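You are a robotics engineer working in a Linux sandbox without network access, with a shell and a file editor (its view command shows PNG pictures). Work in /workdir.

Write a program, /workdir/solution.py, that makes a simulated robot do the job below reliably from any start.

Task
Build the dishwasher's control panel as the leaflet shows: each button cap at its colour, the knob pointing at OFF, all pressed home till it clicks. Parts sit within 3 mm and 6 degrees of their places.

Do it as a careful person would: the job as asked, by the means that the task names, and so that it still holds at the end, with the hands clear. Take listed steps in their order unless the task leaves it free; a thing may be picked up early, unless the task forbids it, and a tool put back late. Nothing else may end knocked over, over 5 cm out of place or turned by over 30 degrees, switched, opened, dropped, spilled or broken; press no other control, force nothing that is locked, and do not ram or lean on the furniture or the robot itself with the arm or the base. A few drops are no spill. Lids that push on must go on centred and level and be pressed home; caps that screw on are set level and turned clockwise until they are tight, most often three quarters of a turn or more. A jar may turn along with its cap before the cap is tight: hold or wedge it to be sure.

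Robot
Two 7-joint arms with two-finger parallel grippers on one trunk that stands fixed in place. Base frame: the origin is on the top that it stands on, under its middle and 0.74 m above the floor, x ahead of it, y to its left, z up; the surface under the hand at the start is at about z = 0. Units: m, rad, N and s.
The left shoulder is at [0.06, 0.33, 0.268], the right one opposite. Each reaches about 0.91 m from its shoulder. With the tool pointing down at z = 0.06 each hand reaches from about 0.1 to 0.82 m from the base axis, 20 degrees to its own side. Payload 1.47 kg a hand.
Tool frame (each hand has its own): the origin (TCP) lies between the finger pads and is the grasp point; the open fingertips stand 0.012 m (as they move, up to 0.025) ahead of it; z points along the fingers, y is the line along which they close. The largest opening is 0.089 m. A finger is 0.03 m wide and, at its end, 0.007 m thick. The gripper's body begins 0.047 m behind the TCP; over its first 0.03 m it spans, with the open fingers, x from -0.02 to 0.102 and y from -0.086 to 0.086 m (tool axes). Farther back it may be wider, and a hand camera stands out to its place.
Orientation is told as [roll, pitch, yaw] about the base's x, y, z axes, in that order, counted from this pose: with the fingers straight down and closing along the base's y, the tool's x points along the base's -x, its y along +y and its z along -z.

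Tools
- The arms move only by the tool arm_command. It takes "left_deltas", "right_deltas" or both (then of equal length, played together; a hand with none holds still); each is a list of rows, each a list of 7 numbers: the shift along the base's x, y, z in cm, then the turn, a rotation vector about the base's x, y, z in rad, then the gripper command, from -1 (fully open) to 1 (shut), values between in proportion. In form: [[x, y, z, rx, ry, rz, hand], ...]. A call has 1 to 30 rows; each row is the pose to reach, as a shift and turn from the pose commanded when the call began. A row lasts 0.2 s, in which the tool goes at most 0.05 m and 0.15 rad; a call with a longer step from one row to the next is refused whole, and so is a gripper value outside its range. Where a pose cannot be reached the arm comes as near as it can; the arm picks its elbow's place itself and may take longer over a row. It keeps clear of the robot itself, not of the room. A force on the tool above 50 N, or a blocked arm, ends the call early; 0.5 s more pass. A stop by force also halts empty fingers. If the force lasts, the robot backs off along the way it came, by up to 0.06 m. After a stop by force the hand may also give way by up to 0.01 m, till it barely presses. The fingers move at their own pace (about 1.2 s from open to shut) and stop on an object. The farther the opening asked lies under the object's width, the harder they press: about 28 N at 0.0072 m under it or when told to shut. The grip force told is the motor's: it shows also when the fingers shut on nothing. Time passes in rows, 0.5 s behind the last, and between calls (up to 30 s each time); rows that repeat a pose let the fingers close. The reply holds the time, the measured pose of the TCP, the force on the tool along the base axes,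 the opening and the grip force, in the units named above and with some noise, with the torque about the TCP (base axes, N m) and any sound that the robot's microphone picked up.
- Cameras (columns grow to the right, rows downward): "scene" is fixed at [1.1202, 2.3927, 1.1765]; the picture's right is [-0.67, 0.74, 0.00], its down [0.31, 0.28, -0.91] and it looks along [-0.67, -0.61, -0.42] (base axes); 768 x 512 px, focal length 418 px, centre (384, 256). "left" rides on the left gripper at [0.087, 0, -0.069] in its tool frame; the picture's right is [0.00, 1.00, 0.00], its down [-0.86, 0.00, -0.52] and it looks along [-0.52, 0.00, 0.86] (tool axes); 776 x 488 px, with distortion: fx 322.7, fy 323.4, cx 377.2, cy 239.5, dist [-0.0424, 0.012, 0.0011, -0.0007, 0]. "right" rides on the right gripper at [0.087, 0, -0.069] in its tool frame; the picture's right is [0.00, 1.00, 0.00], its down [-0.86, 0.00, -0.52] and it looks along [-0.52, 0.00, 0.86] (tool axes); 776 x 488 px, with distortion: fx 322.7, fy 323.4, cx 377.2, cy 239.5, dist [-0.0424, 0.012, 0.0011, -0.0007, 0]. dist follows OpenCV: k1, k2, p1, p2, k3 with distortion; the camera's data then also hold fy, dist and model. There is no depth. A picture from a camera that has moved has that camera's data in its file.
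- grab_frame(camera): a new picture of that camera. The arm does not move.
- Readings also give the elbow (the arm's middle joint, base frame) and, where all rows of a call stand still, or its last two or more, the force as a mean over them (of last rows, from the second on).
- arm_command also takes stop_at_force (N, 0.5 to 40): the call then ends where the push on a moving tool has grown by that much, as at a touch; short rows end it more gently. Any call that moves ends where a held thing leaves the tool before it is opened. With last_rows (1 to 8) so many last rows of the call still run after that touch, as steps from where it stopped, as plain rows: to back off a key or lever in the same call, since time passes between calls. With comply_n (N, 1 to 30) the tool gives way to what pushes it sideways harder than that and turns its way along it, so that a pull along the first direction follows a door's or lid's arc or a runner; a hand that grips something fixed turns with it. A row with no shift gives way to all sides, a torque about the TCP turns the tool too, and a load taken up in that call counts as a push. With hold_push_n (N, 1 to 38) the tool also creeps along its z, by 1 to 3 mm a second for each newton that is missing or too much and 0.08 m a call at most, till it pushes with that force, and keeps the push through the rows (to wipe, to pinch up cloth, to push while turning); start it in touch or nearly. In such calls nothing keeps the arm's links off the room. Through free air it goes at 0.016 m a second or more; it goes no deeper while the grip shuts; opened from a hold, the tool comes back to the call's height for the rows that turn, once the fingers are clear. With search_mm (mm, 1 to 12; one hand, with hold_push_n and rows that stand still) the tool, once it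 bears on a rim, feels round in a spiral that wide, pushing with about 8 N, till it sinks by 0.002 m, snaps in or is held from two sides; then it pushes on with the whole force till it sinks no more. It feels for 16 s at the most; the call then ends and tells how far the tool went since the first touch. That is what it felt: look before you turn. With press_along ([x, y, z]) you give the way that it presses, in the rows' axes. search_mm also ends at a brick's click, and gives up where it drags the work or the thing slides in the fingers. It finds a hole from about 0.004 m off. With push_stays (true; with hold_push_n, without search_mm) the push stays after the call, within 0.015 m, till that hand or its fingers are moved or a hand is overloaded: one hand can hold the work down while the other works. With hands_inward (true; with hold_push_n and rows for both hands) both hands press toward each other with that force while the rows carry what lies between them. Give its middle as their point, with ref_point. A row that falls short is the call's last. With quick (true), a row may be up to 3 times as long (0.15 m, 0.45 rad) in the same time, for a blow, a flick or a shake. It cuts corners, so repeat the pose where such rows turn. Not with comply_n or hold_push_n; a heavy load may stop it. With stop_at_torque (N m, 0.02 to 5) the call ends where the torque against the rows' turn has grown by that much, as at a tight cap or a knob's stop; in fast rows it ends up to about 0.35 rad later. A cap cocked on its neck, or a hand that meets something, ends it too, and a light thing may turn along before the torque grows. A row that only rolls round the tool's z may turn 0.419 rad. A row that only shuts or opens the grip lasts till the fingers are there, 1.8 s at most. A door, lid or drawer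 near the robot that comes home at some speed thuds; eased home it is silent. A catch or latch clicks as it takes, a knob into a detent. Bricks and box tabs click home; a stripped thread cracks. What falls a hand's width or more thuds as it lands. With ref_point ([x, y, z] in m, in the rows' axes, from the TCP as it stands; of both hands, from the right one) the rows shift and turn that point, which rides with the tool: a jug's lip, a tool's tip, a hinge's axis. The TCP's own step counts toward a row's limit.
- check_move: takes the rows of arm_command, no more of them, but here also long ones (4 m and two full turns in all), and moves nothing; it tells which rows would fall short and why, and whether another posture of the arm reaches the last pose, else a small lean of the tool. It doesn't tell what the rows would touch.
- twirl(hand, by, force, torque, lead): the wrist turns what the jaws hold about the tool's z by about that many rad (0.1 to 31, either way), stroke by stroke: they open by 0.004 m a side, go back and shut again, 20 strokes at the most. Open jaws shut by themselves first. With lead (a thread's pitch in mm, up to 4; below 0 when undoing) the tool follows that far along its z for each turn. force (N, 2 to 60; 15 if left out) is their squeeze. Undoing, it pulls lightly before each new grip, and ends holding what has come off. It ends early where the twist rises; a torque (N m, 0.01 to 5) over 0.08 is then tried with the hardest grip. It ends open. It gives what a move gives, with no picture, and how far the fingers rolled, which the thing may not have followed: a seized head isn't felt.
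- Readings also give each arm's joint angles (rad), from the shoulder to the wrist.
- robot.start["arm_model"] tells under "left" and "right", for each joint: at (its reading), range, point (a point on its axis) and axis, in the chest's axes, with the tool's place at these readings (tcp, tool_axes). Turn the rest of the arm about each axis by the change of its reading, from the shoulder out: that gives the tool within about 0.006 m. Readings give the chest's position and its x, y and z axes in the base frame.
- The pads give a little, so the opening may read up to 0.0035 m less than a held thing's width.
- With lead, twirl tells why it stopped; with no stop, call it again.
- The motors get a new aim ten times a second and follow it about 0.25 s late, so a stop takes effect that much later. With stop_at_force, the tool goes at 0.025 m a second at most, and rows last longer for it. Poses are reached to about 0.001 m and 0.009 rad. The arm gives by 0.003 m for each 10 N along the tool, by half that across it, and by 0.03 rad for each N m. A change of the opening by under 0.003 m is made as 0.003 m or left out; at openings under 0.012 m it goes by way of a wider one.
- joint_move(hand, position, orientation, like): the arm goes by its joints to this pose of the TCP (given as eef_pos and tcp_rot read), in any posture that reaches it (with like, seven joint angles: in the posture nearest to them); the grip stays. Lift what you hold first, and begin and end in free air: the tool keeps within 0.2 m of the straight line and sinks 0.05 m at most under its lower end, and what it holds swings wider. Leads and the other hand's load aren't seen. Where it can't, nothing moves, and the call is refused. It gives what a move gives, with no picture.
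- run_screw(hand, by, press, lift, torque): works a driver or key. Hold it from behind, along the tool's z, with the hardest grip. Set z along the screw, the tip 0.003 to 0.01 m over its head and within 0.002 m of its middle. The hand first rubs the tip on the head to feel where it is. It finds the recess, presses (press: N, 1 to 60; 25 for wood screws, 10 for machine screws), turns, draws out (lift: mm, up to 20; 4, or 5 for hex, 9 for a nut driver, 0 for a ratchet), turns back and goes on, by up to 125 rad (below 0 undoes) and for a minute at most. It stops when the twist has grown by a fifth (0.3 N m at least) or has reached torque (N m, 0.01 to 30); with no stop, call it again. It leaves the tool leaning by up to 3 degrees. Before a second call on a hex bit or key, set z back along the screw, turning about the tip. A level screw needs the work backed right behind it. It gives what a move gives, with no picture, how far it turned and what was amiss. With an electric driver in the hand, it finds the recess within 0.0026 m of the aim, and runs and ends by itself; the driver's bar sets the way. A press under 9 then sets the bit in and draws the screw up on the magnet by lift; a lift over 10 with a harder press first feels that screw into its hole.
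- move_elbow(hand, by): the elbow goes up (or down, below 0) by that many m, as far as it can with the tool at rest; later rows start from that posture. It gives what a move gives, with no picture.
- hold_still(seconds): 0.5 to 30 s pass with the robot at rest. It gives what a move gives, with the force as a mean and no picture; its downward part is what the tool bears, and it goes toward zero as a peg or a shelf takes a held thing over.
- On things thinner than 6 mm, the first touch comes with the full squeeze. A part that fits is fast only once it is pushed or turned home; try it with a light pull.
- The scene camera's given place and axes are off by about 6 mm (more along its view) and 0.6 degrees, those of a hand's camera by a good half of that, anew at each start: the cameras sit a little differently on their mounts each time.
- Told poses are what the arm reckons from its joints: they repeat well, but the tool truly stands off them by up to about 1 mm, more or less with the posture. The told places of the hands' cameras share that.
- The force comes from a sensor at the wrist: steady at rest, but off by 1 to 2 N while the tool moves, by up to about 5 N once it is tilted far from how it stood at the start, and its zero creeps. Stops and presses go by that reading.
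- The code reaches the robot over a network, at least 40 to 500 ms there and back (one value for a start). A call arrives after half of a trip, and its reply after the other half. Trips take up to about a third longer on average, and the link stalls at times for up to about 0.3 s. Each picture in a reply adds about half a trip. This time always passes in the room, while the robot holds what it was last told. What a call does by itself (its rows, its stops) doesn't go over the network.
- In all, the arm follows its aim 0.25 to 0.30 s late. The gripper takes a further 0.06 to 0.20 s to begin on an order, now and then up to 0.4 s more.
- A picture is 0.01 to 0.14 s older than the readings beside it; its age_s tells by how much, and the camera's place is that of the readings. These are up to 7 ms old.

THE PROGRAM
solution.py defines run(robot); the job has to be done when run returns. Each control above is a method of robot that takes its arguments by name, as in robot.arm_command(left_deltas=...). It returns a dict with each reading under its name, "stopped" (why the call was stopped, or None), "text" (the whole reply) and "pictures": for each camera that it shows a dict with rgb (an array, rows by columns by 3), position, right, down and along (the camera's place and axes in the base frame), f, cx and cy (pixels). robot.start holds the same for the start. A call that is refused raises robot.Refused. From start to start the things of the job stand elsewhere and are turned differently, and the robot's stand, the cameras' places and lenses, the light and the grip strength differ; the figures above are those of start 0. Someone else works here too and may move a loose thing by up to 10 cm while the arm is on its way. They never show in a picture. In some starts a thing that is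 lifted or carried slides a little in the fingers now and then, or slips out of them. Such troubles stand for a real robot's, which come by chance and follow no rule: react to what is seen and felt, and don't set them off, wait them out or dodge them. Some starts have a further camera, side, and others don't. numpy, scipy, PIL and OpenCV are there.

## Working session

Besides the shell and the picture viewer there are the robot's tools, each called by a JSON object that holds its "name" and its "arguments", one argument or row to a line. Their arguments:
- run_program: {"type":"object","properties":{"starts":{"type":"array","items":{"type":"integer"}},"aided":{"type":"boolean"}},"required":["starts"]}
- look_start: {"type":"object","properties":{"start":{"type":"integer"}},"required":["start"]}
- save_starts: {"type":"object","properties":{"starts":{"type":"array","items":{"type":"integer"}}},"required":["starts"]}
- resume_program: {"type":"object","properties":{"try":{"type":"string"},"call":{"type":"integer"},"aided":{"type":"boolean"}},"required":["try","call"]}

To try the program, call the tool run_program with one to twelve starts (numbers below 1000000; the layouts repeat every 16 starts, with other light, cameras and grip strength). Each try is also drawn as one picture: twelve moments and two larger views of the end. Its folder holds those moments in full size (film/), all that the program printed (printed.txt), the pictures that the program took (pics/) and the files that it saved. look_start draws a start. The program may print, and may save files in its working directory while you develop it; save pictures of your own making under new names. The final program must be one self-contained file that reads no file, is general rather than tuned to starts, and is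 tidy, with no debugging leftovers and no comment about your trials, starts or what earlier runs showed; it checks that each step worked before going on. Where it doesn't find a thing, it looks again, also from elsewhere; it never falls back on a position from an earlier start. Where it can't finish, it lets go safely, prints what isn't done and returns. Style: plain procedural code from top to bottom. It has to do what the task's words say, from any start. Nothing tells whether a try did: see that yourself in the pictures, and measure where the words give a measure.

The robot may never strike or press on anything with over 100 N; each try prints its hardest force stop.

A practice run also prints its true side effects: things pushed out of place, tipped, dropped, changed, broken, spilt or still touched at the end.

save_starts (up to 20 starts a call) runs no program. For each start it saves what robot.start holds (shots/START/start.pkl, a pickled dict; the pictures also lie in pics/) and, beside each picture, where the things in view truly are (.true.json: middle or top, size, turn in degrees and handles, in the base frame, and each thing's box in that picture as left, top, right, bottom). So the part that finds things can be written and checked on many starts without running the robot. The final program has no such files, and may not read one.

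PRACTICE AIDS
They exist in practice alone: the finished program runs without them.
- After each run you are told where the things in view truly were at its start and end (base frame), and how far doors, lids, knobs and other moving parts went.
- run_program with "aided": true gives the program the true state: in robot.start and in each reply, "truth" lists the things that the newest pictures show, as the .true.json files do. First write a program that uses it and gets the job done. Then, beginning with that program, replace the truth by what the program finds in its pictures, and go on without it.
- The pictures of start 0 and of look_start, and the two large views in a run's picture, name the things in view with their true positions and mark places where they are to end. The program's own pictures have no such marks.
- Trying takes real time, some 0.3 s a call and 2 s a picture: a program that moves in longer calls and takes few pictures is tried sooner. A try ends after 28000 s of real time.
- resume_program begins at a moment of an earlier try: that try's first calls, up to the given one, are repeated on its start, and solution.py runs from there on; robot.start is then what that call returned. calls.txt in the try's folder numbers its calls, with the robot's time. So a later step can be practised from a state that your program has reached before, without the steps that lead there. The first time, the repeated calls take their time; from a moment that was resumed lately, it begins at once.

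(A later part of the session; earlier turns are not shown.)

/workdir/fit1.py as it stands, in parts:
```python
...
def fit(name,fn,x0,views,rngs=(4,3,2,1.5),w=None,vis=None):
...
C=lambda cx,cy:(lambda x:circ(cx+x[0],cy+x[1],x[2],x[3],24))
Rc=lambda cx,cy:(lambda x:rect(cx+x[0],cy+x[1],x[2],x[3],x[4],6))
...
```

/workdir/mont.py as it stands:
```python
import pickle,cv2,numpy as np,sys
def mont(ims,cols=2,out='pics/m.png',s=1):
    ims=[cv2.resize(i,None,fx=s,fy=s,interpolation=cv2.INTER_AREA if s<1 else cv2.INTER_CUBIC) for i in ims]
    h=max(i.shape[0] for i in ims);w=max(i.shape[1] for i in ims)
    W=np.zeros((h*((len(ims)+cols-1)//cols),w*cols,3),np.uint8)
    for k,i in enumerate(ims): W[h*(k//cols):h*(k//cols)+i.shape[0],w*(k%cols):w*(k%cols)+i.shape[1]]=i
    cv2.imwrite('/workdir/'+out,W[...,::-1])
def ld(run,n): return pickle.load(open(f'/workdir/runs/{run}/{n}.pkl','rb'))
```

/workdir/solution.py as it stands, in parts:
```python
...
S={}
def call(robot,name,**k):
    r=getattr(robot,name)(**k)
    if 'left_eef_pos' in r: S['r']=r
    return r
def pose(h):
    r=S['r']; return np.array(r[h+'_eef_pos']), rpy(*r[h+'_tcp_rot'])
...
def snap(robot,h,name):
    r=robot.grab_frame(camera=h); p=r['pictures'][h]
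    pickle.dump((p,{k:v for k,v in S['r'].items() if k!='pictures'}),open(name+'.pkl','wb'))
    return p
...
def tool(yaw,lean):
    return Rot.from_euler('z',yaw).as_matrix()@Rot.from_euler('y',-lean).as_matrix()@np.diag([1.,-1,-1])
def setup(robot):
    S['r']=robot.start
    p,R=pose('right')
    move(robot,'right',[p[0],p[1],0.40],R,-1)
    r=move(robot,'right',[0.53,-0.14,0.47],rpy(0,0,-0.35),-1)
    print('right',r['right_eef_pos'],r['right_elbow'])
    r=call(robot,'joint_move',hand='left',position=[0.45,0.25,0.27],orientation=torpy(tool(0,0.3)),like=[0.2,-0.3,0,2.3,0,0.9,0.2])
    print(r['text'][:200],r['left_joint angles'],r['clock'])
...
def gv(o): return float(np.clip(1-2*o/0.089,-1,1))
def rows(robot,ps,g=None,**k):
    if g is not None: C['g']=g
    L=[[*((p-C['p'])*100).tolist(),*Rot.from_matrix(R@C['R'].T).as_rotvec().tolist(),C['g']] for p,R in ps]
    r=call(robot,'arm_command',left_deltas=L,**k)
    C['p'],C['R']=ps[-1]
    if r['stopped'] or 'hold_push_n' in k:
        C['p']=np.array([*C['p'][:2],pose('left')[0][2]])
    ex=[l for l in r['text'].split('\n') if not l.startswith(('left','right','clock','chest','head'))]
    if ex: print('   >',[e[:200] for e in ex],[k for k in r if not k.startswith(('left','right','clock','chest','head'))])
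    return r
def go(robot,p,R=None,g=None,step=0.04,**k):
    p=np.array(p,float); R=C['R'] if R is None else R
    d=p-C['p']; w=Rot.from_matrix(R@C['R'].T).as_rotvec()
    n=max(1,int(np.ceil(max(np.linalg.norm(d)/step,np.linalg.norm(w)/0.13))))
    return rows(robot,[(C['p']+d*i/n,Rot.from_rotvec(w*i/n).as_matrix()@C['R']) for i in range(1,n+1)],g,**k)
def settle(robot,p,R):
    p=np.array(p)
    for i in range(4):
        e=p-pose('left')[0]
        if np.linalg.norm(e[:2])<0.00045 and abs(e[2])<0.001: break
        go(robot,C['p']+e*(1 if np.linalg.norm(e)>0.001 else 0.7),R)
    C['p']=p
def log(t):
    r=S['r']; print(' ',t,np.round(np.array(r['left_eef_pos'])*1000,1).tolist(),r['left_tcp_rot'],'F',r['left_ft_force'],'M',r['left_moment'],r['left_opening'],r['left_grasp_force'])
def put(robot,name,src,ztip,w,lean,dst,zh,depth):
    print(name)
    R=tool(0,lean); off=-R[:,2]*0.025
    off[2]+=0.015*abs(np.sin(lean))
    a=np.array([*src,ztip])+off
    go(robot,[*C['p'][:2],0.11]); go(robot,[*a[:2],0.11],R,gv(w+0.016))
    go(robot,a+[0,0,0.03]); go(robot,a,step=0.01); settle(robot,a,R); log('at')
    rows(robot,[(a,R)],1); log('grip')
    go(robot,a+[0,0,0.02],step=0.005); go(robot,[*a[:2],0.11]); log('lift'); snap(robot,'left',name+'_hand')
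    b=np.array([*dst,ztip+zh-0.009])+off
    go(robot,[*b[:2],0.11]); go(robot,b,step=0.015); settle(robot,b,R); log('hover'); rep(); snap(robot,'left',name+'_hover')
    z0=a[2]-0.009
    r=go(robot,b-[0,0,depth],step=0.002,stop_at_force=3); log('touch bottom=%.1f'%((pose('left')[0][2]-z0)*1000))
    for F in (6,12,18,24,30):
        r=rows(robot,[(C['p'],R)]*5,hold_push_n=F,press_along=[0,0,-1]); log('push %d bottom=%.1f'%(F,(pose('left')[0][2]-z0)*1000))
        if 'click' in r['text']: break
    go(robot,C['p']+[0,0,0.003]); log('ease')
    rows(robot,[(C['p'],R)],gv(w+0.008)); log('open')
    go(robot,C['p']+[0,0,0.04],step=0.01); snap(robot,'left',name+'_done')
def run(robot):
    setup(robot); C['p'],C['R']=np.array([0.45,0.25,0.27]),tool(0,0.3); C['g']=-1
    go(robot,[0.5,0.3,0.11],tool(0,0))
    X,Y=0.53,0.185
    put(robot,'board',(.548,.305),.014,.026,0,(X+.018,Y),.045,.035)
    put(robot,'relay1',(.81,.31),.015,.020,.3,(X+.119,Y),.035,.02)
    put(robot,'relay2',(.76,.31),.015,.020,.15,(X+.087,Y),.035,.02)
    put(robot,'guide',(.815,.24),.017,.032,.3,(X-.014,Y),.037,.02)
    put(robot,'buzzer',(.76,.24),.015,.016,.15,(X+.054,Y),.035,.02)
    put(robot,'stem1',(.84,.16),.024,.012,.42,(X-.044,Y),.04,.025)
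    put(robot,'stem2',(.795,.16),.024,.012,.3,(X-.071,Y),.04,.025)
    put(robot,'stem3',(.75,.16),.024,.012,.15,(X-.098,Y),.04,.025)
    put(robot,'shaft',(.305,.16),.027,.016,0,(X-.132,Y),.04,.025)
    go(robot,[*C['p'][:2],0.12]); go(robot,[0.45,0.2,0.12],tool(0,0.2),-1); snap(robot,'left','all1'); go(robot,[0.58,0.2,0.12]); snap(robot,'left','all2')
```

```bash
cd /workdir; grep -v -e '^ [0-9]' -e 'stopped in row' -e ' at \[' -e lift runs/006_start1/printed.txt | tail -n +10 | head -88 | sed 's/, /,/g' | cut -c1-140; python3 -c "
from mont import *
mont([ld('006_start1',n)[0]['rgb'] for n in ['board_hover','relay1_hover','stem1_hover','all1']])"
```

```text
board
  grip [548.3,304.6,38.9] [-0.004,0.002,3.14] F [0.4,0.3,1.1] M [0.0,0.33,0.0] 0.0261 27.3
  hover [548.4,184.8,74.9] [-0.004,0.002,3.14] F [0.0,0.1,-1.1] M [-0.01,-0.02,0.0] 0.0261 27.9
  touch bottom=20.9 [549.0,185.1,50.9] [-0.004,0.003,3.142] F [0.3,0.5,0.1] M [-0.05,-0.1,0.05] 0.0261 27.9
  push 6 bottom=20.8 [548.9,185.0,50.8] [-0.004,0.003,3.142] F [1.3,0.5,3.2] M [0.04,-0.04,-0.02] 0.0261 28.2
  push 12 bottom=20.8 [549.1,185.0,50.8] [-0.002,0.005,-3.142] F [-1.8,1.7,9.9] M [0.08,-0.07,0.19] 0.0261 27.7
  push 18 bottom=20.8 [549.3,185.1,50.8] [-0.002,0.005,-3.142] F [-5.3,2.9,17.6] M [-0.1,0.5,-0.01] 0.0261 27.5
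  push 24 bottom=20.7 [549.4,185.1,50.7] [-0.002,0.005,-3.142] F [-9.6,3.8,24.0] M [0.05,0.4,-0.03] 0.0261 27.5
  push 30 bottom=20.7 [549.5,185.0,50.7] [-0.002,0.004,-3.142] F [-12.7,4.7,29.3] M [0.04,0.25,0.1] 0.0261 27.6
  ease [549.6,185.0,50.7] [-0.002,0.004,-3.142] F [-9.3,3.8,24.0] M [-0.03,0.51,0.02] 0.0261 27.3
  open [549.5,185.0,50.7] [-0.003,0.005,-3.142] F [0.3,0.0,0.2] M [-0.01,0.05,-0.01] 0.0343 0.0
relay1
  grip [802.5,309.8,43.4] [0.0,0.3,3.14] F [0.1,0.2,0.1] M [-0.04,0.03,-0.01] 0.0199 27.3
  hover [641.5,184.8,69.9] [0.0,0.3,3.14] F [-0.1,0.3,-0.1] M [-0.05,0.01,-0.01] 0.0199 27.8
  touch bottom=24.3 [641.8,184.9,58.6] [0.0,0.3,3.14] F [-0.3,0.5,0.8] M [-0.07,-0.01,-0.01] 0.0199 28.4
  push 6 bottom=24.1 [643.0,184.5,58.4] [0.0,0.305,3.14] F [-1.6,1.2,5.8] M [-0.06,0.02,-0.01] 0.0199 28.0
  push 12 bottom=24.0 [643.3,184.6,58.3] [0.0,0.307,3.14] F [-5.0,2.1,12.0] M [-0.04,0.07,-0.01] 0.0199 28.0
  push 18 bottom=23.9 [643.4,184.4,58.2] [0.0,0.311,-3.142] F [-7.6,3.5,17.8] M [0.02,0.1,0.01] 0.0199 27.6
  push 24 bottom=23.8 [643.5,184.3,58.1] [0.0,0.312,-3.142] F [-10.9,4.4,23.0] M [0.05,0.15,0.03] 0.0199 28.3
  push 30 bottom=23.8 [643.8,184.2,58.1] [0.001,0.316,-3.14] F [-16.0,5.8,31.0] M [0.07,0.16,0.02] 0.0199 27.9
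  ease [643.8,184.2,58.0] [0.0,0.316,-3.142] F [-11.4,3.9,25.5] M [0.06,0.11,0.03] 0.0199 28.1
  open [643.4,184.3,58.1] [0.0,0.316,-3.142] F [-0.2,0.5,0.2] M [-0.09,0.0,-0.02] 0.0281 0.1
relay2
  grip [756.6,310.0,42.8] [0.002,0.159,3.138] F [0.2,0.5,0.3] M [-0.08,0.04,-0.01] 0.0199 27.9
  hover [613.4,184.8,68.6] [0.002,0.159,3.138] F [-0.1,0.4,0.0] M [-0.07,0.0,-0.01] 0.0199 27.7
  touch bottom=26.2 [613.3,184.6,59.2] [0.002,0.159,3.138] F [0.1,0.2,0.2] M [-0.04,0.03,-0.01] 0.0199 28.0
  push 6 bottom=24.6 [614.3,184.5,57.6] [0.002,0.162,3.138] F [-1.9,1.1,6.2] M [-0.05,0.09,-0.01] 0.0199 27.7
  push 12 bottom=24.5 [614.6,184.5,57.5] [0.003,0.164,3.138] F [-4.2,1.9,11.3] M [-0.04,0.14,-0.01] 0.0199 28.0
  push 18 bottom=24.5 [614.7,184.4,57.5] [0.002,0.164,3.14] F [-8.3,3.0,18.2] M [0.0,0.23,0.03] 0.0199 27.7
  push 24 bottom=24.4 [614.8,184.4,57.4] [0.002,0.166,3.14] F [-11.7,3.7,23.7] M [0.06,0.27,0.05] 0.0199 27.7
  push 30 bottom=24.4 [615.0,184.3,57.4] [0.002,0.166,3.14] F [-15.8,4.9,30.7] M [0.06,0.34,0.04] 0.0199 28.2
  ease [615.1,184.3,57.4] [0.002,0.166,3.14] F [-12.7,4.0,25.4] M [0.06,0.3,0.04] 0.0199 27.6
  open [614.8,184.3,57.6] [0.002,0.164,3.14] F [0.2,0.2,0.3] M [-0.03,0.04,-0.01] 0.0281 0.1
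guide
  grip [808.1,240.2,45.7] [0.004,0.311,3.14] F [-0.2,0.5,2.2] M [-0.12,0.01,-0.03] 0.032 27.2
  hover [508.3,185.1,73.4] [0.004,0.309,3.14] F [0.1,0.5,0.2] M [-0.08,0.04,-0.03] 0.032 27.7
  touch bottom=23.2 [508.5,185.2,59.5] [0.004,0.309,3.14] F [-0.1,0.5,0.6] M [-0.09,0.01,-0.03] 0.032 27.6
  push 6 bottom=23.1 [509.4,184.9,59.4] [0.003,0.314,3.14] F [0.3,0.9,5.1] M [-0.03,0.02,-0.02] 0.032 28.5
  push 12 bottom=23.1 [509.5,184.7,59.4] [0.003,0.314,-3.141] F [-2.6,2.0,11.3] M [0.0,0.11,0.02] 0.032 27.9
  push 18 bottom=23.0 [509.9,184.6,59.3] [0.005,0.316,-3.142] F [-4.4,1.8,16.4] M [0.03,0.12,0.04] 0.032 28.5
  push 24 bottom=23.0 [510.4,184.3,59.3] [0.005,0.322,-3.142] F [-7.5,3.1,23.8] M [0.07,0.09,0.04] 0.032 27.9
  push 30 bottom=22.9 [511.3,184.3,59.2] [0.005,0.326,-3.142] F [-10.8,5.2,29.8] M [0.07,0.05,0.0] 0.032 28.4
  ease [511.3,184.3,59.2] [0.007,0.326,-3.142] F [-6.7,2.7,23.0] M [0.06,-0.02,0.04] 0.032 28.0
  open [511.3,184.4,59.2] [0.005,0.326,-3.142] F [0.0,0.6,0.0] M [-0.11,0.01,-0.03] 0.0402 0.0
buzzer
  grip [757.1,240.3,42.4] [0.004,0.161,3.14] F [0.3,0.3,0.8] M [-0.05,0.0,-0.01] 0.016 27.5
  hover [580.5,185.1,67.2] [0.004,0.159,3.14] F [0.1,0.2,0.1] M [-0.04,0.04,0.0] 0.016 28.4
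  touch bottom=24.7 [581.0,185.0,57.7] [0.004,0.159,3.14] F [-0.1,0.4,1.0] M [-0.05,0.03,-0.01] 0.016 28.1
  push 6 bottom=24.5 [581.2,185.1,57.5] [0.005,0.161,3.14] F [-1.5,0.2,5.6] M [-0.07,0.08,-0.01] 0.016 27.7
  push 12 bottom=24.0 [581.9,184.7,57.0] [0.005,0.164,3.14] F [-3.8,1.5,11.9] M [-0.02,0.13,0.0] 0.016 27.9
  push 18 bottom=23.9 [582.3,184.6,56.9] [0.005,0.164,3.141] F [-7.5,2.7,17.8] M [-0.01,0.16,0.0] 0.016 28.2
  push 24 bottom=23.8 [582.5,184.7,56.8] [0.007,0.169,3.14] F [-10.3,2.9,24.1] M [-0.02,0.2,0.0] 0.016 27.9
   > ['heard: snap'] ['stopped','text','heard','pictures']
  push 30 bottom=20.4 [582.8,184.8,53.4] [0.005,0.171,3.142] F [-13.2,4.2,31.3] M [0.11,0.25,0.02] 0.016 27.9
  ease [582.8,184.7,53.4] [0.005,0.171,3.142] F [-9.9,3.2,25.6] M [0.1,0.17,0.02] 0.016 28.1
  open [582.6,184.8,53.2] [0.004,0.171,3.14] F [0.1,0.5,0.2] M [-0.09,0.04,-0.02] 0.025 0.0
stem1
  grip [830.1,160.6,52.3] [-0.002,0.427,3.136] F [-0.1,0.4,0.4] M [-0.08,0.02,-0.03] 0.0121 27.4
  hover [475.4,185.0,84.3] [0.0,0.428,3.136] F [-0.2,0.6,0.3] M [-0.09,0.03,-0.04] 0.0121 27.3
  touch bottom=21.7 [475.8,184.9,65.6] [0.0,0.428,3.136] F [-0.3,0.6,0.4] M [-0.1,0.0,-0.04] 0.0121 27.7
  push 6 bottom=21.6 [476.2,184.7,65.5] [0.002,0.433,3.138] F [0.3,1.0,5.0] M [-0.09,-0.05,-0.04] 0.0121 27.8
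  push 12 bottom=21.7 [476.5,184.5,65.6] [0.004,0.436,3.14] F [-2.0,2.6,11.7] M [-0.09,-0.07,-0.03] 0.0121 27.3
  push 18 bottom=21.7 [476.9,184.2,65.6] [0.003,0.442,3.14] F [-3.9,2.5,16.2] M [-0.05,-0.05,-0.03] 0.0121 27.8
  push 24 bottom=20.9 [477.0,184.3,64.8] [0.003,0.445,3.14] F [-6.1,3.5,23.9] M [0.0,-0.12,-0.01] 0.0121 28.5
  push 30 bottom=17.7 [478.1,184.3,61.6] [0.003,0.449,-3.14] F [-7.1,5.4,28.9] M [0.05,-0.16,0.02] 0.0121 27.7
  ease [478.2,184.2,61.6] [0.003,0.447,-3.142] F [-4.7,3.6,22.0] M [0.0,-0.17,-0.01] 0.0121 28.2
  open [478.0,184.5,61.5] [0.003,0.447,-3.142] F [-0.2,0.7,0.1] M [-0.11,0.01,-0.04] 0.0207 0.1
stem2
  grip [787.9,159.9,52.2] [0.004,0.312,3.138] F [0.3,0.7,0.2] M [-0.09,0.06,-0.02] 0.0121 27.6
  hover [451.6,185.0,84.0] [0.004,0.311,3.138] F [0.1,0.6,-0.2] M [-0.09,0.04,-0.02] 0.0121 27.2
  touch bottom=22.2 [451.7,185.5,65.5] [0.004,0.312,3.14] F [-0.1,0.7,0.6] M [-0.1,0.01,-0.03] 0.0121 28.5
  push 6 bottom=22.2 [452.6,184.9,65.5] [0.005,0.316,3.14] F [0.0,1.3,5.4] M [-0.05,0.01,-0.01] 0.0121 27.7
  push 12 bottom=22.1 [452.8,184.8,65.4] [0.005,0.318,3.142] F [-2.4,2.9,11.9] M [0.0,0.08,0.01] 0.0121 28.0
  push 18 bottom=22.3 [453.2,184.3,65.6] [0.007,0.323,3.142] F [-4.9,3.5,17.9] M [-0.01,0.02,0.0] 0.0121 27.8
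  push 24 bottom=21.9 [453.5,184.2,65.2] [0.007,0.326,3.14] F [-7.5,4.6,23.5] M [0.04,-0.04,0.01] 0.0121 27.4
  push 30 bottom=17.1 [454.8,184.2,60.4] [0.007,0.332,-3.142] F [-7.0,4.8,28.2] M [0.08,-0.03,0.0] 0.0121 28.1
  ease [454.9,184.2,60.4] [0.007,0.33,3.14] F [-4.3,3.2,20.7] M [0.03,-0.06,-0.01] 0.0121 28.0
  open [454.8,184.1,60.4] [0.007,0.328,3.14] F [0.0,0.6,0.3] M [-0.1,0.04,-0.03] 0.0207 0.0
stem3
  grip [745.8,160.2,51.1] [0.003,0.159,3.138] F [0.2,0.6,0.3] M [-0.08,0.04,-0.01] 0.0121 28.1
  hover [428.0,185.2,81.6] [0.003,0.159,3.138] F [0.2,0.6,0.2] M [-0.1,0.05,-0.02] 0.0121 28.0
  touch bottom=22.7 [428.3,185.3,64.7] [0.003,0.159,3.138] F [0.0,0.7,0.8] M [-0.1,0.04,-0.02] 0.0121 28.2
  push 6 bottom=22.7 [428.9,184.8,64.7] [0.003,0.162,3.138] F [-0.3,1.6,6.2] M [-0.05,0.06,-0.01] 0.0121 27.7
  push 12 bottom=22.7 [429.5,184.6,64.7] [0.003,0.162,3.138] F [-2.2,2.4,10.7] M [-0.02,0.11,-0.01] 0.0121 27.9
  push 18 bottom=22.7 [429.8,184.4,64.7] [0.005,0.166,3.138] F [-4.5,2.5,16.7] M [-0.02,0.11,-0.01] 0.0121 27.9
  push 24 bottom=22.4 [429.9,184.4,64.4] [0.005,0.169,3.138] F [-7.7,3.8,23.1] M [0.0,0.07,-0.01] 0.0121 28.2
  push 30 bottom=18.5 [431.3,184.2,60.5] [0.005,0.171,3.14] F [-7.9,5.6,27.7] M [0.09,0.12,0.01] 0.0121 27.7
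  ease [431.3,184.2,60.5] [0.005,0.171,3.14] F [-3.7,2.6,19.4] M [0.03,0.06,0.0] 0.0121 27.4
```

View /workdir/pics/m.png

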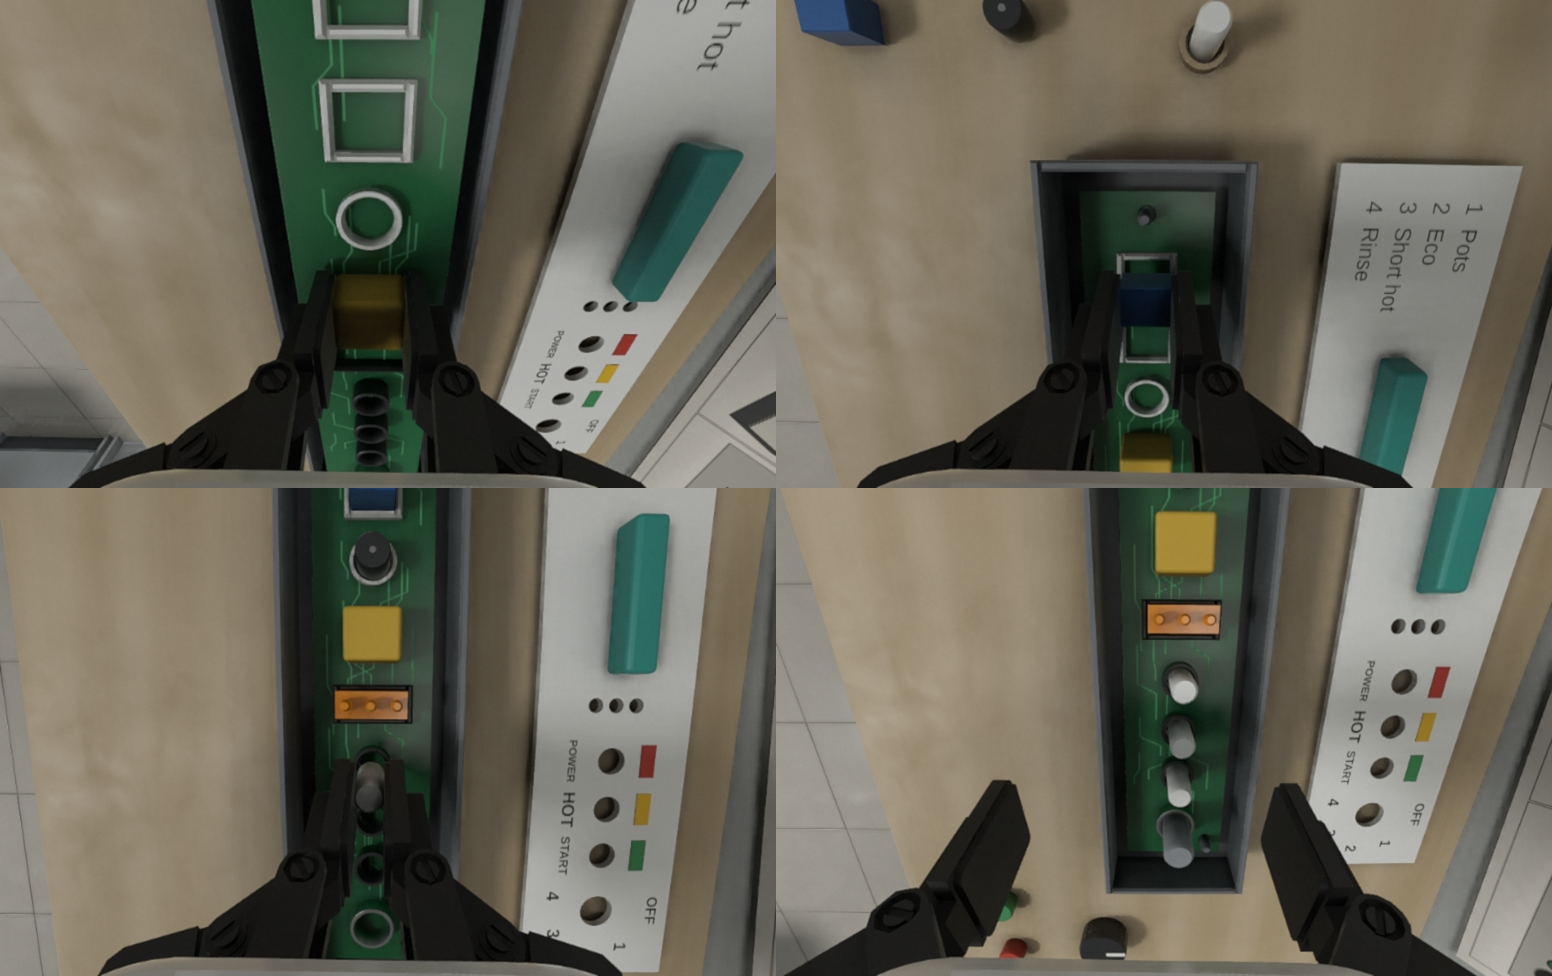

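```bash
cd /workdir
cp solution.py exp6.py; python3 - <<'E'
from fit1 import *
for n,x in [('boss1',(-148,-20,21,7)),('boss2',(148,0,21,7))]: fit(n,C(.53,.185),x,A,vis='far',rngs=(2,1.5,1.5))
for n,x in [('pin1',(-148,-20,33,2.2)),('pin2',(148,0,33,2.2))]: fit(n,C(.53,.185),x,A,rngs=(2,1.5,1.5))
fit('handle',Rc(.53,.055),(40,0,34,70,15),A,w=[-1,0.5,0.5],vis='far',rngs=(3,3,2))
E
python3 - <<'E'
s=open('/workdir/exp6.py').read()
s=s[:s.index('def run(robot)')]+'''
def run(robot):
    S['r']=robot.start; C['p'],C['R']=pose('left')[0],tool(0,0.2); C['g']=1
    R=tool(0,0)
    def trial(x,y,mode,slant=0):
        go(robot,[*C['p'][:2],0.10],R,1); go(robot,[x,y,0.10]); go(robot,[x,y,0.04],step=0.02)
        go(robot,[x,y,0.03],step=0.002,stop_at_force=2); print(x,y,mode,slant); log('touch')
        u=np.array([x-0.06,y-0.33,0]); u/=np.linalg.norm(u); d=np.array([0,0,-1.])-slant*u
        p0=C['p'].copy()
        if mode=='rows':
            go(robot,p0+d*0.022,step=0.002,stop_at_force=40); log('pressed')
            call(robot,'hold_still',seconds=0.5); log('still')
        if mode=='comply':
            rows(robot,[(p0,R)]*12,hold_push_n=38,press_along=[0,0,-1],comply_n=2); log('pressed')
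        if mode=='hold':
            rows(robot,[(p0,R)]*12,hold_push_n=38,press_along=d.tolist()); log('pressed')
            call(robot,'hold_still',seconds=0.5); log('still')
        print(S['r']['clock'])
        go(robot,p0+[0,0,0.03],step=0.01); log('up'); C['p']=pose('left')[0]
    for x,y in ((0.42,0.3),(0.65,0.3)):
        trial(x,y,'rows',0); trial(x,y,'rows',0.3); trial(x,y,'comply'); trial(x,y,'hold',0.3)
'''
open('/workdir/solution.py','w').write(s)
E
```

```text
boss1 [-148.1  -20.3   20.5    6.8] 13 90 0.55
boss2 [148.2   0.5  21.3   6.9] 10 68 0.57
pin1 [-148.   -20.2   33.1    1.8] 14 249 0.35
pin2 [147.9   0.4  33.6   1.8] 10 193 0.49
handle [-24.9 339.7  61.4 126.6 646.6] 2 6 0.04
```

{"name": "resume_program", "arguments": {
  "try": "runs/006_start1",
  "call": 229
}}

```text
start 1: the program ran to its end; ended at 395 s after 54 calls; force stops 0; side effects: none; picture: runs/007_start1/film.png
truly, at the start (base frame, m): panel case middle [0.53, 0.185, 0.027], turned -180.0 degrees; circuit board middle [0.53, 0.305, 0.019], turned -180.0 degrees; light guide middle [0.815, 0.24, 0.023], turned -180.0 degrees; button stem middle [0.75, 0.16, 0.026], turned -180.0 degrees; button stem middle [0.795, 0.16, 0.026], turned -180.0 degrees; button stem middle [0.84, 0.16, 0.026], turned -180.0 degrees; dial shaft middle [0.305, 0.16, 0.027], turned -180.0 degrees; relay middle [0.76, 0.31, 0.018], turned -180.0 degrees; relay middle [0.81, 0.31, 0.018], turned -180.0 degrees; buzzer middle [0.76, 0.24, 0.017], turned -180.0 degrees; panel front middle [0.53, 0.055, 0.022], turned -180.0 degrees; red button cap middle [0.263, 0.31, 0.015], turned -180.0 degrees; yellow button cap middle [0.211, 0.31, 0.015], turned -180.0 degrees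; green button cap middle [0.315, 0.31, 0.015], turned -180.0 degrees; programme knob middle [0.28, 0.235, 0.018], turned -180.0 degrees; control panel leaflet middle [0.462, -0.147, 0.133], turned -176.0 degrees
truly, at the end (base frame, m): panel case middle [0.531, 0.184, 0.027], turned 180.0 degrees; circuit board middle [0.532, 0.183, 0.031], turned 180.0 degrees; light guide middle [0.519, 0.183, 0.037], turned 180.0 degrees; button stem middle [0.435, 0.183, 0.04], turned -180.0 degrees; button stem middle [0.462, 0.183, 0.04], turned 178.0 degrees; button stem middle [0.489, 0.183, 0.04], turned -180.0 degrees; relay middle [0.618, 0.183, 0.033], turned 177.0 degrees; relay middle [0.651, 0.183, 0.033], turned 177.0 degrees; buzzer middle [0.586, 0.183, 0.031], turned 177.0 degrees; panel front middle [0.53, 0.055, 0.022], turned -180.0 degrees; programme knob middle [0.28, 0.235, 0.018], turned -180.0 degrees; control panel board middle [0.531, 0.18, 0.009], turned -180.0 degrees; control panel leaflet middle [0.462, -0.147, 0.133], turned -176.0 degrees
, 0.2, 0.7] M [-0.04, 0.1, -0.01] 0.0 23.0
   > ["stopped in row 11 (left hand): the force on the tool changed by as much as was asked; the commanded pose now lies on the row's line, as far along as the tool got"] ['stopped', 'text', 'stopped in row 11 (left hand)', 'pictures']
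  pressed [650.7, 299.5, 34.4] [-0.002, -0.023, 3.138] F [-1.6, 0.4, 4.0] M [-0.08, 0.09, -0.02] 0.0 22.7
  still [650.7, 299.5, 34.4] [-0.002, -0.023, 3.138] F [-1.4, 0.4, 3.7] M [-0.08, 0.09, -0.02] 0.0 22.7
363.2
  up [650.3, 299.7, 64.1] [-0.002, -0.023, 3.138] F [0.4, 0.2, 0.2] M [-0.05, 0.07, -0.02] 0.0 22.3
   > ["stopped in row 5 (left hand): the force on the tool changed by as much as was asked; the commanded pose now lies on the row's line, as far along as the tool got"] ['stopped', 'text', 'stopped in row 5 (left hand)', 'pictures']
0.65 0.3 rows 0.3
  touch [649.5, 300.3, 34.6] [-0.002, -0.026, 3.138] F [0.3, 0.2, 0.6] M [-0.04, 0.04, 0.0] 0.0 22.9
  pressed [649.3, 300.3, 34.1] [-0.002, -0.002, 3.138] F [-10.4, 0.7, 31.5] M [-0.06, -0.03, 0.0] 0.0 22.1
  still [649.3, 300.3, 34.1] [-0.002, -0.002, 3.138] F [-10.1, 0.7, 31.3] M [-0.05, 0.0, -0.01] 0.0 21.7
373.5
  up [649.9, 299.6, 64.8] [-0.002, -0.026, 3.138] F [0.4, 0.3, 0.3] M [-0.07, 0.08, -0.01] 0.0 23.2
   > ["stopped in row 6 (left hand): the force on the tool changed by as much as was asked; the commanded pose now lies on the row's line, as far along as the tool got"] ['stopped', 'text', 'stopped in row 6 (left hand)', 'pictures']
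0.65 0.3 comply 0
  touch [650.5, 300.8, 34.5] [-0.002, -0.026, 3.138] F [0.1, 0.4, 0.9] M [-0.09, 0.08, 0.0] 0.0 22.9
  pressed [650.8, 300.7, 34.0] [-0.001, 0.0, 3.138] F [-3.4, 0.5, 39.0] M [-0.09, 0.17, -0.01] 0.0 22.0
383.2
  up [638.5, 301.1, 35.2] [-0.003, -0.033, 3.138] F [0.4, 0.3, 0.2] M [-0.06, 0.07, 0.0] 0.0 22.8
   > ["stopped in row 5 (left hand): the force on the tool changed by as much as was asked; the commanded pose now lies on the row's line, as far along as the tool got"] ['stopped', 'text', 'stopped in row 5 (left hand)', 'pictures']
0.65 0.3 hold 0.3
  touch [649.7, 299.9, 34.6] [-0.004, -0.035, 3.138] F [0.0, 0.4, 0.7] M [-0.08, 0.06, -0.01] 0.0 22.5
  pressed [649.4, 300.0, 33.9] [-0.001, -0.002, 3.138] F [-13.2, 0.6, 43.4] M [-0.07, 0.06, -0.01] 0.0 22.0
  still [649.4, 300.0, 33.9] [-0.001, -0.002, 3.138] F [-13.3, 0.6, 43.2] M [-0.07, 0.04, 0.0] 0.0 21.9
393.9
  up [640.9, 300.4, 35.4] [-0.004, -0.033, 3.138] F [0.9, 0.2, 0.2] M [-0.05, 0.15, -0.01] 0.0 22.7
```

```bash
cd /workdir; grep -v -e 'stopped in row' runs/007_start1/printed.txt | sed 's/, /,/g' | cut -c1-100 | head -32
```

```text
0.42 0.3 rows 0
  touch [419.5,300.1,33.9] [0.002,0.011,3.138] F [0.1,0.4,0.8] M [-0.08,0.08,-0.01] 0.0 23.2
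  pressed [419.8,300.0,33.8] [0.002,0.002,3.138] F [0.3,0.6,0.3] M [-0.1,0.07,-0.01] 0.0 23.3
  still [419.6,300.0,33.8] [0.002,0.004,3.138] F [0.3,0.7,0.2] M [-0.13,0.07,-0.01] 0.0 22.4
321.3
  up [419.7,300.2,63.6] [0.002,0.005,3.138] F [0.6,0.3,0.3] M [-0.06,0.09,-0.01] 0.0 22.9
0.42 0.3 rows 0.3
  touch [420.0,300.1,33.7] [0.002,0.007,3.138] F [0.2,0.2,0.7] M [-0.05,0.07,-0.01] 0.0 23.0
  pressed [420.4,300.0,33.7] [0.002,0.007,3.138] F [0.5,0.3,1.5] M [-0.07,0.09,-0.02] 0.0 22.7
  still [420.1,300.1,33.7] [0.002,0.009,3.138] F [0.9,0.3,0.9] M [-0.07,0.1,-0.01] 0.0 22.7
331.7
  up [427.0,299.8,63.7] [0.002,0.009,3.138] F [0.3,0.4,0.3] M [-0.08,0.07,-0.01] 0.0 22.7
0.42 0.3 comply 0
  touch [420.1,300.0,33.8] [0.002,0.007,3.138] F [0.1,0.4,0.8] M [-0.07,0.06,-0.01] 0.0 22.5
  pressed [420.3,300.0,33.6] [0.002,0.0,3.138] F [-1.5,0.2,38.2] M [-0.02,0.22,-0.02] 0.0 21.4
340.9
  up [409.7,300.5,45.3] [0.0,-0.023,3.138] F [0.3,0.2,0.0] M [-0.05,0.06,-0.01] 0.0 22.3
0.42 0.3 hold 0.3
  touch [419.9,300.2,34.2] [0.0,-0.026,3.138] F [0.2,0.3,0.7] M [-0.06,0.09,-0.01] 0.0 22.8
  pressed [419.7,300.2,33.7] [0.0,-0.002,3.138] F [-11.7,0.2,41.6] M [-0.04,-0.08,0.03] 0.0 22.3
  still [419.7,300.2,33.7] [0.0,-0.002,3.138] F [-11.7,0.3,41.7] M [-0.02,-0.09,0.0] 0.0 22.6
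351.5
  up [414.2,301.0,45.4] [0.0,-0.026,3.138] F [0.5,0.3,0.4] M [-0.05,0.09,-0.01] 0.0 22.9
0.65 0.3 rows 0
  touch [650.4,299.5,34.5] [0.0,-0.026,3.138] F [0.3,0.2,0.7] M [-0.04,0.1,-0.01] 0.0 23.0
  pressed [650.7,299.5,34.4] [-0.002,-0.023,3.138] F [-1.6,0.4,4.0] M [-0.08,0.09,-0.02] 0.0 22.7
  still [650.7,299.5,34.4] [-0.002,-0.023,3.138] F [-1.4,0.4,3.7] M [-0.08,0.09,-0.02] 0.0 22.7
363.2
  up [650.3,299.7,64.1] [-0.002,-0.023,3.138] F [0.4,0.2,0.2] M [-0.05,0.07,-0.02] 0.0 22.3
0.65 0.3 rows 0.3
  touch [649.5,300.3,34.6] [-0.002,-0.026,3.138] F [0.3,0.2,0.6] M [-0.04,0.04,0.0] 0.0 22.9
  pressed [649.3,300.3,34.1] [-0.002,-0.002,3.138] F [-10.4,0.7,31.5] M [-0.06,-0.03,0.0] 0.0 22.1
```

```bash
cd /workdir
python3 - <<'E'
s=open('/workdir/exp6.py').read()
s=s[:s.index('def put(')]
s=s.replace("""    if ex: print('   >',[e[:200] for e in ex],[k for k in r if not k.startswith(('left','right','clock','chest','head'))])""","""    ex=[e for e in ex if 'as much as was asked' not in e]
    if ex: print('   >',[e[:200] for e in ex])""")
s+='''
def sync(robot,R):
    p,Rm=pose('left'); C['p']=p
    if np.linalg.norm(Rot.from_matrix(Rm@C['R'].T).as_rotvec())>0.008: C['R']=Rm
def push(robot,F,depth=0.035):
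    p0=C['p'].copy(); u=np.array([p0[0]-0.06,p0[1]-0.33,0]); rr=np.linalg.norm(u)
    d=np.array([0,0,-1.])-np.interp(rr,[.36,.59],[.55,.42])*u/rr
    r=go(robot,p0+d*depth,step=0.0022,stop_at_force=F); C['p']=pose('left')[0]; return r
def press(robot,name,x,y,top):
    R=tool(0,0)
    go(robot,[*C['p'][:2],0.11]); go(robot,[x,y,0.11],R,1); go(robot,[x,y,top+0.025+0.005],step=0.015); settle(robot,C['p'],R)
    go(robot,C['p']-[0,0,0.012],step=0.002,stop_at_force=2); log('%s top=%.1f'%(name,pose('left')[0][2]*1000-25))
    for F in (15,28,40):
        r=push(robot,F); log('  F%d top=%.1f'%(F,pose('left')[0][2]*1000-25))
        if 'heard' in r: break
    go(robot,C['p']+[0,0,0.03],step=0.01); sync(robot,R)
def put(robot,name,src,ztip,w,lean,dst,zh,depth,F=8):
    print(name)
    R=tool(0,lean); off=-R[:,2]*0.025
    off[2]+=0.015*abs(np.sin(lean))
    a=np.array([*src,ztip])+off
    go(robot,[*C['p'][:2],0.11]); go(robot,[*a[:2],0.11],R,gv(w+0.016))
    go(robot,a+[0,0,0.035]); snap(robot,'left',name+'_0'); go(robot,a,step=0.01); settle(robot,a,R)
    rows(robot,[(a,R)],1); log('grip'); snap(robot,'left',name+'_1')
    if S['r']['left_opening']<w-0.004:
        rows(robot,[(a,R)],gv(w+0.016)); go(robot,[*a[:2],0.11]); return
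    go(robot,a+[0,0,0.02],step=0.005); go(robot,[*a[:2],0.11]); snap(robot,'left',name+'_2')
    b=np.array([*dst,ztip+zh-0.009])+off
    go(robot,[*b[:2],0.11]); go(robot,b,step=0.015); settle(robot,b,R); log('hover'); snap(robot,'left',name+'_3')
    z0=a[2]-0.009
    r=go(robot,b-[0,0,depth],step=0.002,stop_at_force=3); log('touch bottom=%.1f'%((pose('left')[0][2]-z0)*1000))
    push(robot,F,0.015); log('push bottom=%.1f'%((pose('left')[0][2]-z0)*1000))
    rows(robot,[(C['p'],R)],gv(w+0.008))
    go(robot,C['p']+[0,0,0.04],step=0.01); sync(robot,R); snap(robot,'left',name+'_4')
def run(robot):
    setup(robot); C['p'],C['R']=np.array([0.45,0.25,0.27]),tool(0,0.3); C['g']=-1
    go(robot,[0.5,0.3,0.11],tool(0,0))
    X,Y=0.53,0.185
    put(robot,'board',(.548,.305),.014,.026,0,(X+.018,Y),.045,.035)
    press(robot,'board',X+.018,Y,.041)
    put(robot,'relay1',(.81,.31),.015,.020,.3,(X+.119,Y),.035,.02)
    press(robot,'relay1',X+.119,Y,.042)
    put(robot,'relay2',(.76,.31),.015,.020,.15,(X+.087,Y),.035,.02)
    press(robot,'relay2',X+.087,Y,.042)
    put(robot,'guide',(.815,.24),.017,.032,.3,(X-.014,Y),.037,.02)
    press(robot,'guide',X-.014,Y,.051)
    put(robot,'buzzer',(.76,.24),.015,.016,.15,(X+.054,Y),.035,.02)
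    press(robot,'buzzer',X+.054,Y,.040)
    put(robot,'stem1',(.84,.16),.024,.012,.42,(X-.044,Y),.04,.025)
    press(robot,'stem1',X-.044,Y,.056)
    put(robot,'stem2',(.795,.16),.024,.012,.3,(X-.071,Y),.04,.025)
    put(robot,'stem3',(.75,.16),.024,.012,.15,(X-.098,Y),.04,.025)
    put(robot,'shaft',(.305,.16),.027,.016,0,(X-.132,Y),.04,.025)
    press(robot,'shaft',X-.132,Y,.059)
    put(robot,'front',(.552,.055),.020,.016,0,(X+.022,Y),.065,.032)
    press(robot,'front',X+.02,Y,.066)
    put(robot,'red',(.263,.31),.0115,.02,-.1,(X-.044,Y),.063,.02)
    press(robot,'red',X-.044,Y,.064)
    put(robot,'yellow',(.211,.31),.0115,.02,-.3,(X-.071,Y),.063,.02)
    press(robot,'yellow',X-.071,Y,.064)
    put(robot,'green',(.315,.31),.0115,.02,0,(X-.098,Y),.063,.02)
    press(robot,'green',X-.098,Y,.064)
    put(robot,'knob',(.28,.235),.013,.036,0,(X-.132,Y),.066,.02)
    press(robot,'knob',X-.132,Y,.070)
    go(robot,[*C['p'][:2],0.12]); go(robot,[0.45,0.2,0.12],tool(0,0.2),-1); snap(robot,'left','all1'); go(robot,[0.5,0.32,0.11],tool(1.5,0)); snap(robot,'left','all2')
'''
open('/workdir/solution.py','w').write(s); open('/workdir/exp8.py','w').write(s)
E
```

```text
(no output)
```

{"name": "run_program", "arguments": {
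  "starts": [1]
}}

```text
start 1: the program ran to its end; ended at 502 s after 391 calls; force stops 0; side effects: none; picture: runs/008_start1/film.png
truly, at the start (base frame, m): panel case middle [0.53, 0.185, 0.027], turned -180.0 degrees; circuit board middle [0.53, 0.305, 0.019], turned -180.0 degrees; light guide middle [0.815, 0.24, 0.023], turned -180.0 degrees; button stem middle [0.75, 0.16, 0.026], turned -180.0 degrees; button stem middle [0.795, 0.16, 0.026], turned -180.0 degrees; button stem middle [0.84, 0.16, 0.026], turned -180.0 degrees; dial shaft middle [0.305, 0.16, 0.027], turned -180.0 degrees; relay middle [0.76, 0.31, 0.018], turned -180.0 degrees; relay middle [0.81, 0.31, 0.018], turned -180.0 degrees; buzzer middle [0.76, 0.24, 0.017], turned -180.0 degrees; panel front middle [0.53, 0.055, 0.022], turned -180.0 degrees; red button cap middle [0.263, 0.31, 0.015], turned -180.0 degrees; yellow button cap middle [0.211, 0.31, 0.015], turned -180.0 degrees; green button cap middle [0.315, 0.31, 0.015], turned -180.0 degrees; programme knob middle [0.28, 0.235, 0.018], turned -180.0 degrees; control panel leaflet middle [0.462, -0.147, 0.133], turned -176.0 degrees
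truly, at the end (base frame, m): panel case middle [0.53, 0.184, 0.027], turned 180.0 degrees; circuit board middle [0.53, 0.184, 0.031], turned -180.0 degrees; light guide middle [0.516, 0.184, 0.037], turned -180.0 degrees; panel front middle [0.53, 0.184, 0.053], turned 180.0 degrees; red button cap middle [0.486, 0.184, 0.056], turned -180.0 degrees; yellow button cap middle [0.459, 0.184, 0.056], turned 180.0 degrees; green button cap middle [0.432, 0.184, 0.056], turned 180.0 degrees; programme knob middle [0.398, 0.184, 0.058], turned 179.0 degrees; control panel board middle [0.53, 0.18, 0.009], turned -180.0 degrees; control panel leaflet middle [0.462, -0.147, 0.133], turned -176.0 degrees
ard: snap']
    F15 top=61.8 [486.0, 185.1, 86.8] [0.0, 0.007, 3.142] F [0.2, 0.4, 0.2] M [-0.09, 0.05, -0.01] 0.0 22.1
yellow
  grip [218.0, 310.0, 39.2] [0.002, -0.3, -3.142] F [0.6, 0.0, 0.5] M [-0.02, 0.07, -0.01] 0.0195 27.6
  hover [466.7, 185.0, 93.4] [0.002, -0.3, -3.14] F [0.6, 0.1, 0.2] M [-0.03, 0.08, -0.01] 0.0195 27.5
  touch bottom=50.3 [466.9, 185.0, 81.1] [0.002, -0.3, -3.142] F [0.8, -0.2, 0.7] M [0.0, 0.08, -0.02] 0.0195 27.9
  push bottom=50.3 [466.6, 185.1, 81.1] [0.004, -0.297, -3.142] F [0.4, 0.2, 1.1] M [-0.03, 0.09, -0.01] 0.0195 28.2
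  yellow top=62.8 [459.0, 184.5, 87.8] [0.002, 0.0, -3.138] F [0.5, 0.3, 1.0] M [-0.05, 0.13, -0.02] 0.0 22.7
    F15 top=62.6 [458.5, 184.5, 87.6] [0.0, 0.007, -3.138] F [-0.3, 0.9, 2.5] M [-0.03, 0.13, -0.02] 0.0 22.5
   > ['heard: snap']
    F28 top=61.4 [457.5, 185.1, 86.4] [0.005, 0.002, -3.136] F [-2.2, 2.2, 4.9] M [-0.01, 0.16, -0.03] 0.0 22.1
green
  grip [314.8, 310.0, 36.3] [0.0, -0.004, -3.14] F [0.4, 0.3, 0.3] M [-0.07, 0.08, -0.02] 0.0195 28.3
  hover [432.0, 184.1, 90.2] [0.0, -0.004, -3.14] F [0.3, 0.1, 0.2] M [-0.05, 0.07, -0.02] 0.0195 28.2
  touch bottom=50.2 [432.3, 184.5, 77.7] [0.0, -0.004, -3.14] F [0.5, 0.1, 1.0] M [-0.04, 0.07, -0.01] 0.0195 27.4
  push bottom=50.2 [432.0, 184.7, 77.7] [0.002, 0.002, -3.14] F [0.4, 0.3, 1.3] M [-0.05, 0.11, -0.01] 0.0195 27.6
  green top=62.9 [431.8, 185.2, 87.9] [0.002, 0.002, -3.14] F [0.4, 0.1, 1.2] M [-0.05, 0.06, -0.01] 0.0 21.8
    F15 top=62.9 [431.9, 185.2, 87.9] [0.0, 0.007, -3.14] F [-0.1, 0.3, 2.2] M [-0.03, 0.07, -0.02] 0.0 21.6
   > ['heard: snap']
    F28 top=61.7 [430.6, 186.3, 86.7] [0.009, 0.009, -3.14] F [-0.4, 1.3, 2.8] M [0.0, 0.11, -0.01] 0.0 22.1
knob
  grip [280.1, 235.0, 38.1] [0.0, 0.004, 3.14] F [-0.1, 0.2, 0.5] M [-0.05, 0.01, -0.02] 0.0359 27.8
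  hover [397.9, 185.3, 95.4] [0.0, -0.002, 3.142] F [0.4, 0.3, 0.2] M [-0.07, 0.08, -0.01] 0.0359 27.3
  touch bottom=50.9 [398.5, 185.2, 79.9] [0.002, -0.002, 3.142] F [0.4, -0.1, 1.1] M [-0.02, 0.07, -0.02] 0.0359 27.5
  push bottom=50.9 [398.6, 185.1, 79.9] [0.0, -0.002, 3.142] F [-0.1, 0.3, 1.9] M [-0.06, 0.05, -0.01] 0.0359 28.4
  knob top=67.7 [398.6, 184.9, 92.7] [0.0, -0.002, 3.142] F [0.3, 0.3, 0.9] M [-0.06, 0.07, -0.01] 0.0 21.9
    F15 top=67.7 [397.6, 185.2, 92.7] [0.0, 0.002, 3.141] F [-0.5, 0.5, 2.2] M [-0.03, 0.15, -0.01] 0.0 22.0
   > ['heard: snap']
    F28 top=66.7 [397.0, 185.6, 91.7] [0.003, 0.005, -3.142] F [-0.3, 0.7, 1.5] M [-0.02, 0.09, -0.02] 0.0 20.2
```

```bash
cd /workdir; tail -n +11 runs/008_start1/printed.txt | grep -v -e hover -e grip | sed -E 's/\[[-0-9., ]+\] \[[-0-9., ]+\] F/F/; s/ M .*//; s/, /,/g' | tr '\n' '|' | sed -E 's/\|([a-z])/\n\1/g; s/  +/ /g'
```

```text
 touch bottom=20.7 F [0.0,0.3,0.1]| push bottom=20.7 F [-0.8,0.6,2.0]| board top=40.8 F [0.5,0.2,0.6]| F15 top=40.9 F [0.3,0.4,0.6]| F28 top=40.8 F [0.3,-0.1,0.1]| F40 top=40.9 F [-0.1,0.8,1.6]
relay1| touch bottom=23.9 F [0.1,0.6,0.6]| push bottom=23.8 F [-0.1,0.5,1.4]| relay1 top=42.3 F [0.1,0.2,1.0]| F15 top=42.5 F [-0.2,0.4,1.7]| > ['heard: snap']| F28 top=41.3 F [-0.3,0.5,1.9]
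relay2| touch bottom=24.6 F [0.0,0.4,0.8]| push bottom=24.2 F [-0.2,0.3,1.4]| relay2 top=42.5 F [0.2,0.6,0.7]| F15 top=42.4 F [-0.3,0.2,1.9]| > ['heard: snap']| F28 top=41.2 F [-0.2,0.3,1.8]
guide| touch bottom=23.1 F [-0.1,0.5,0.6]| push bottom=23.1 F [-0.3,1.0,0.6]| guide top=50.7 F [0.1,0.3,1.1]| F15 top=50.7 F [0.1,0.7,2.1]| F28 top=51.0 F [-0.1,0.5,2.9]| F40 top=50.8 F [-0.4,1.2,4.2]
buzzer| touch bottom=24.3 F [0.1,0.7,0.9]| push bottom=24.3 F [-0.2,0.4,1.1]| buzzer top=40.3 F [0.2,0.6,0.9]| F15 top=40.2 F [-0.5,0.4,2.4]| > ['heard: snap']| F28 top=39.1 F [-1.4,1.0,4.5]
stem1| touch bottom=23.3 F [-0.2,0.8,0.6]| push bottom=23.2 F [-0.3,0.9,1.2]| stem1 top=55.7 F [0.6,0.5,1.0]| F15 top=55.9 F [0.3,0.5,1.7]| F28 top=56.3 F [-0.2,0.8,2.8]| F40 top=56.2 F [-0.6,0.6,5.6]
stem2| touch bottom=22.9 F [0.0,0.9,1.0]| push bottom=22.9 F [-0.3,0.6,1.5]
stem3| touch bottom=23.1 F [0.4,0.5,0.6]| push bottom=23.2 F [0.3,0.8,1.0]
shaft| touch bottom=22.6 F [0.3,0.2,1.0]| push bottom=22.4 F [0.4,0.3,0.9]| shaft top=58.6 F [0.5,0.3,0.5]| F15 top=58.6 F [0.2,0.3,1.1]| F28 top=58.6 F [-0.1,0.5,1.9]| F40 top=58.7 F [0.3,0.5,2.4]
front| touch bottom=41.6 F [0.3,0.3,0.2]| push bottom=41.6 F [0.9,0.3,1.2]| front top=66.2 F [0.4,0.1,0.7]| > ['heard: snap']| F15 top=65.5 F [0.4,0.6,0.2]
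red| touch bottom=50.9 F [0.4,0.4,0.6]| push bottom=50.9 F [0.3,0.4,0.7]| red top=62.8 F [0.3,0.2,0.7]| > ['heard: snap']| F15 top=61.8 F [0.2,0.4,0.2]
yellow| touch bottom=50.3 F [0.8,-0.2,0.7]| push bottom=50.3 F [0.4,0.2,1.1]| yellow top=62.8 F [0.5,0.3,1.0]| F15 top=62.6 F [-0.3,0.9,2.5]| > ['heard: snap']| F28 top=61.4 F [-2.2,2.2,4.9]
green| touch bottom=50.2 F [0.5,0.1,1.0]| push bottom=50.2 F [0.4,0.3,1.3]| green top=62.9 F [0.4,0.1,1.2]| F15 top=62.9 F [-0.1,0.3,2.2]| > ['heard: snap']| F28 top=61.7 F [-0.4,1.3,2.8]
knob| touch bottom=50.9 F [0.4,-0.1,1.1]| push bottom=50.9 F [-0.1,0.3,1.9]| knob top=67.7 F [0.3,0.3,0.9]| F15 top=67.7 F [-0.5,0.5,2.2]| > ['heard: snap']| F28 top=66.7 F [-0.3,0.7,1.5]|
```

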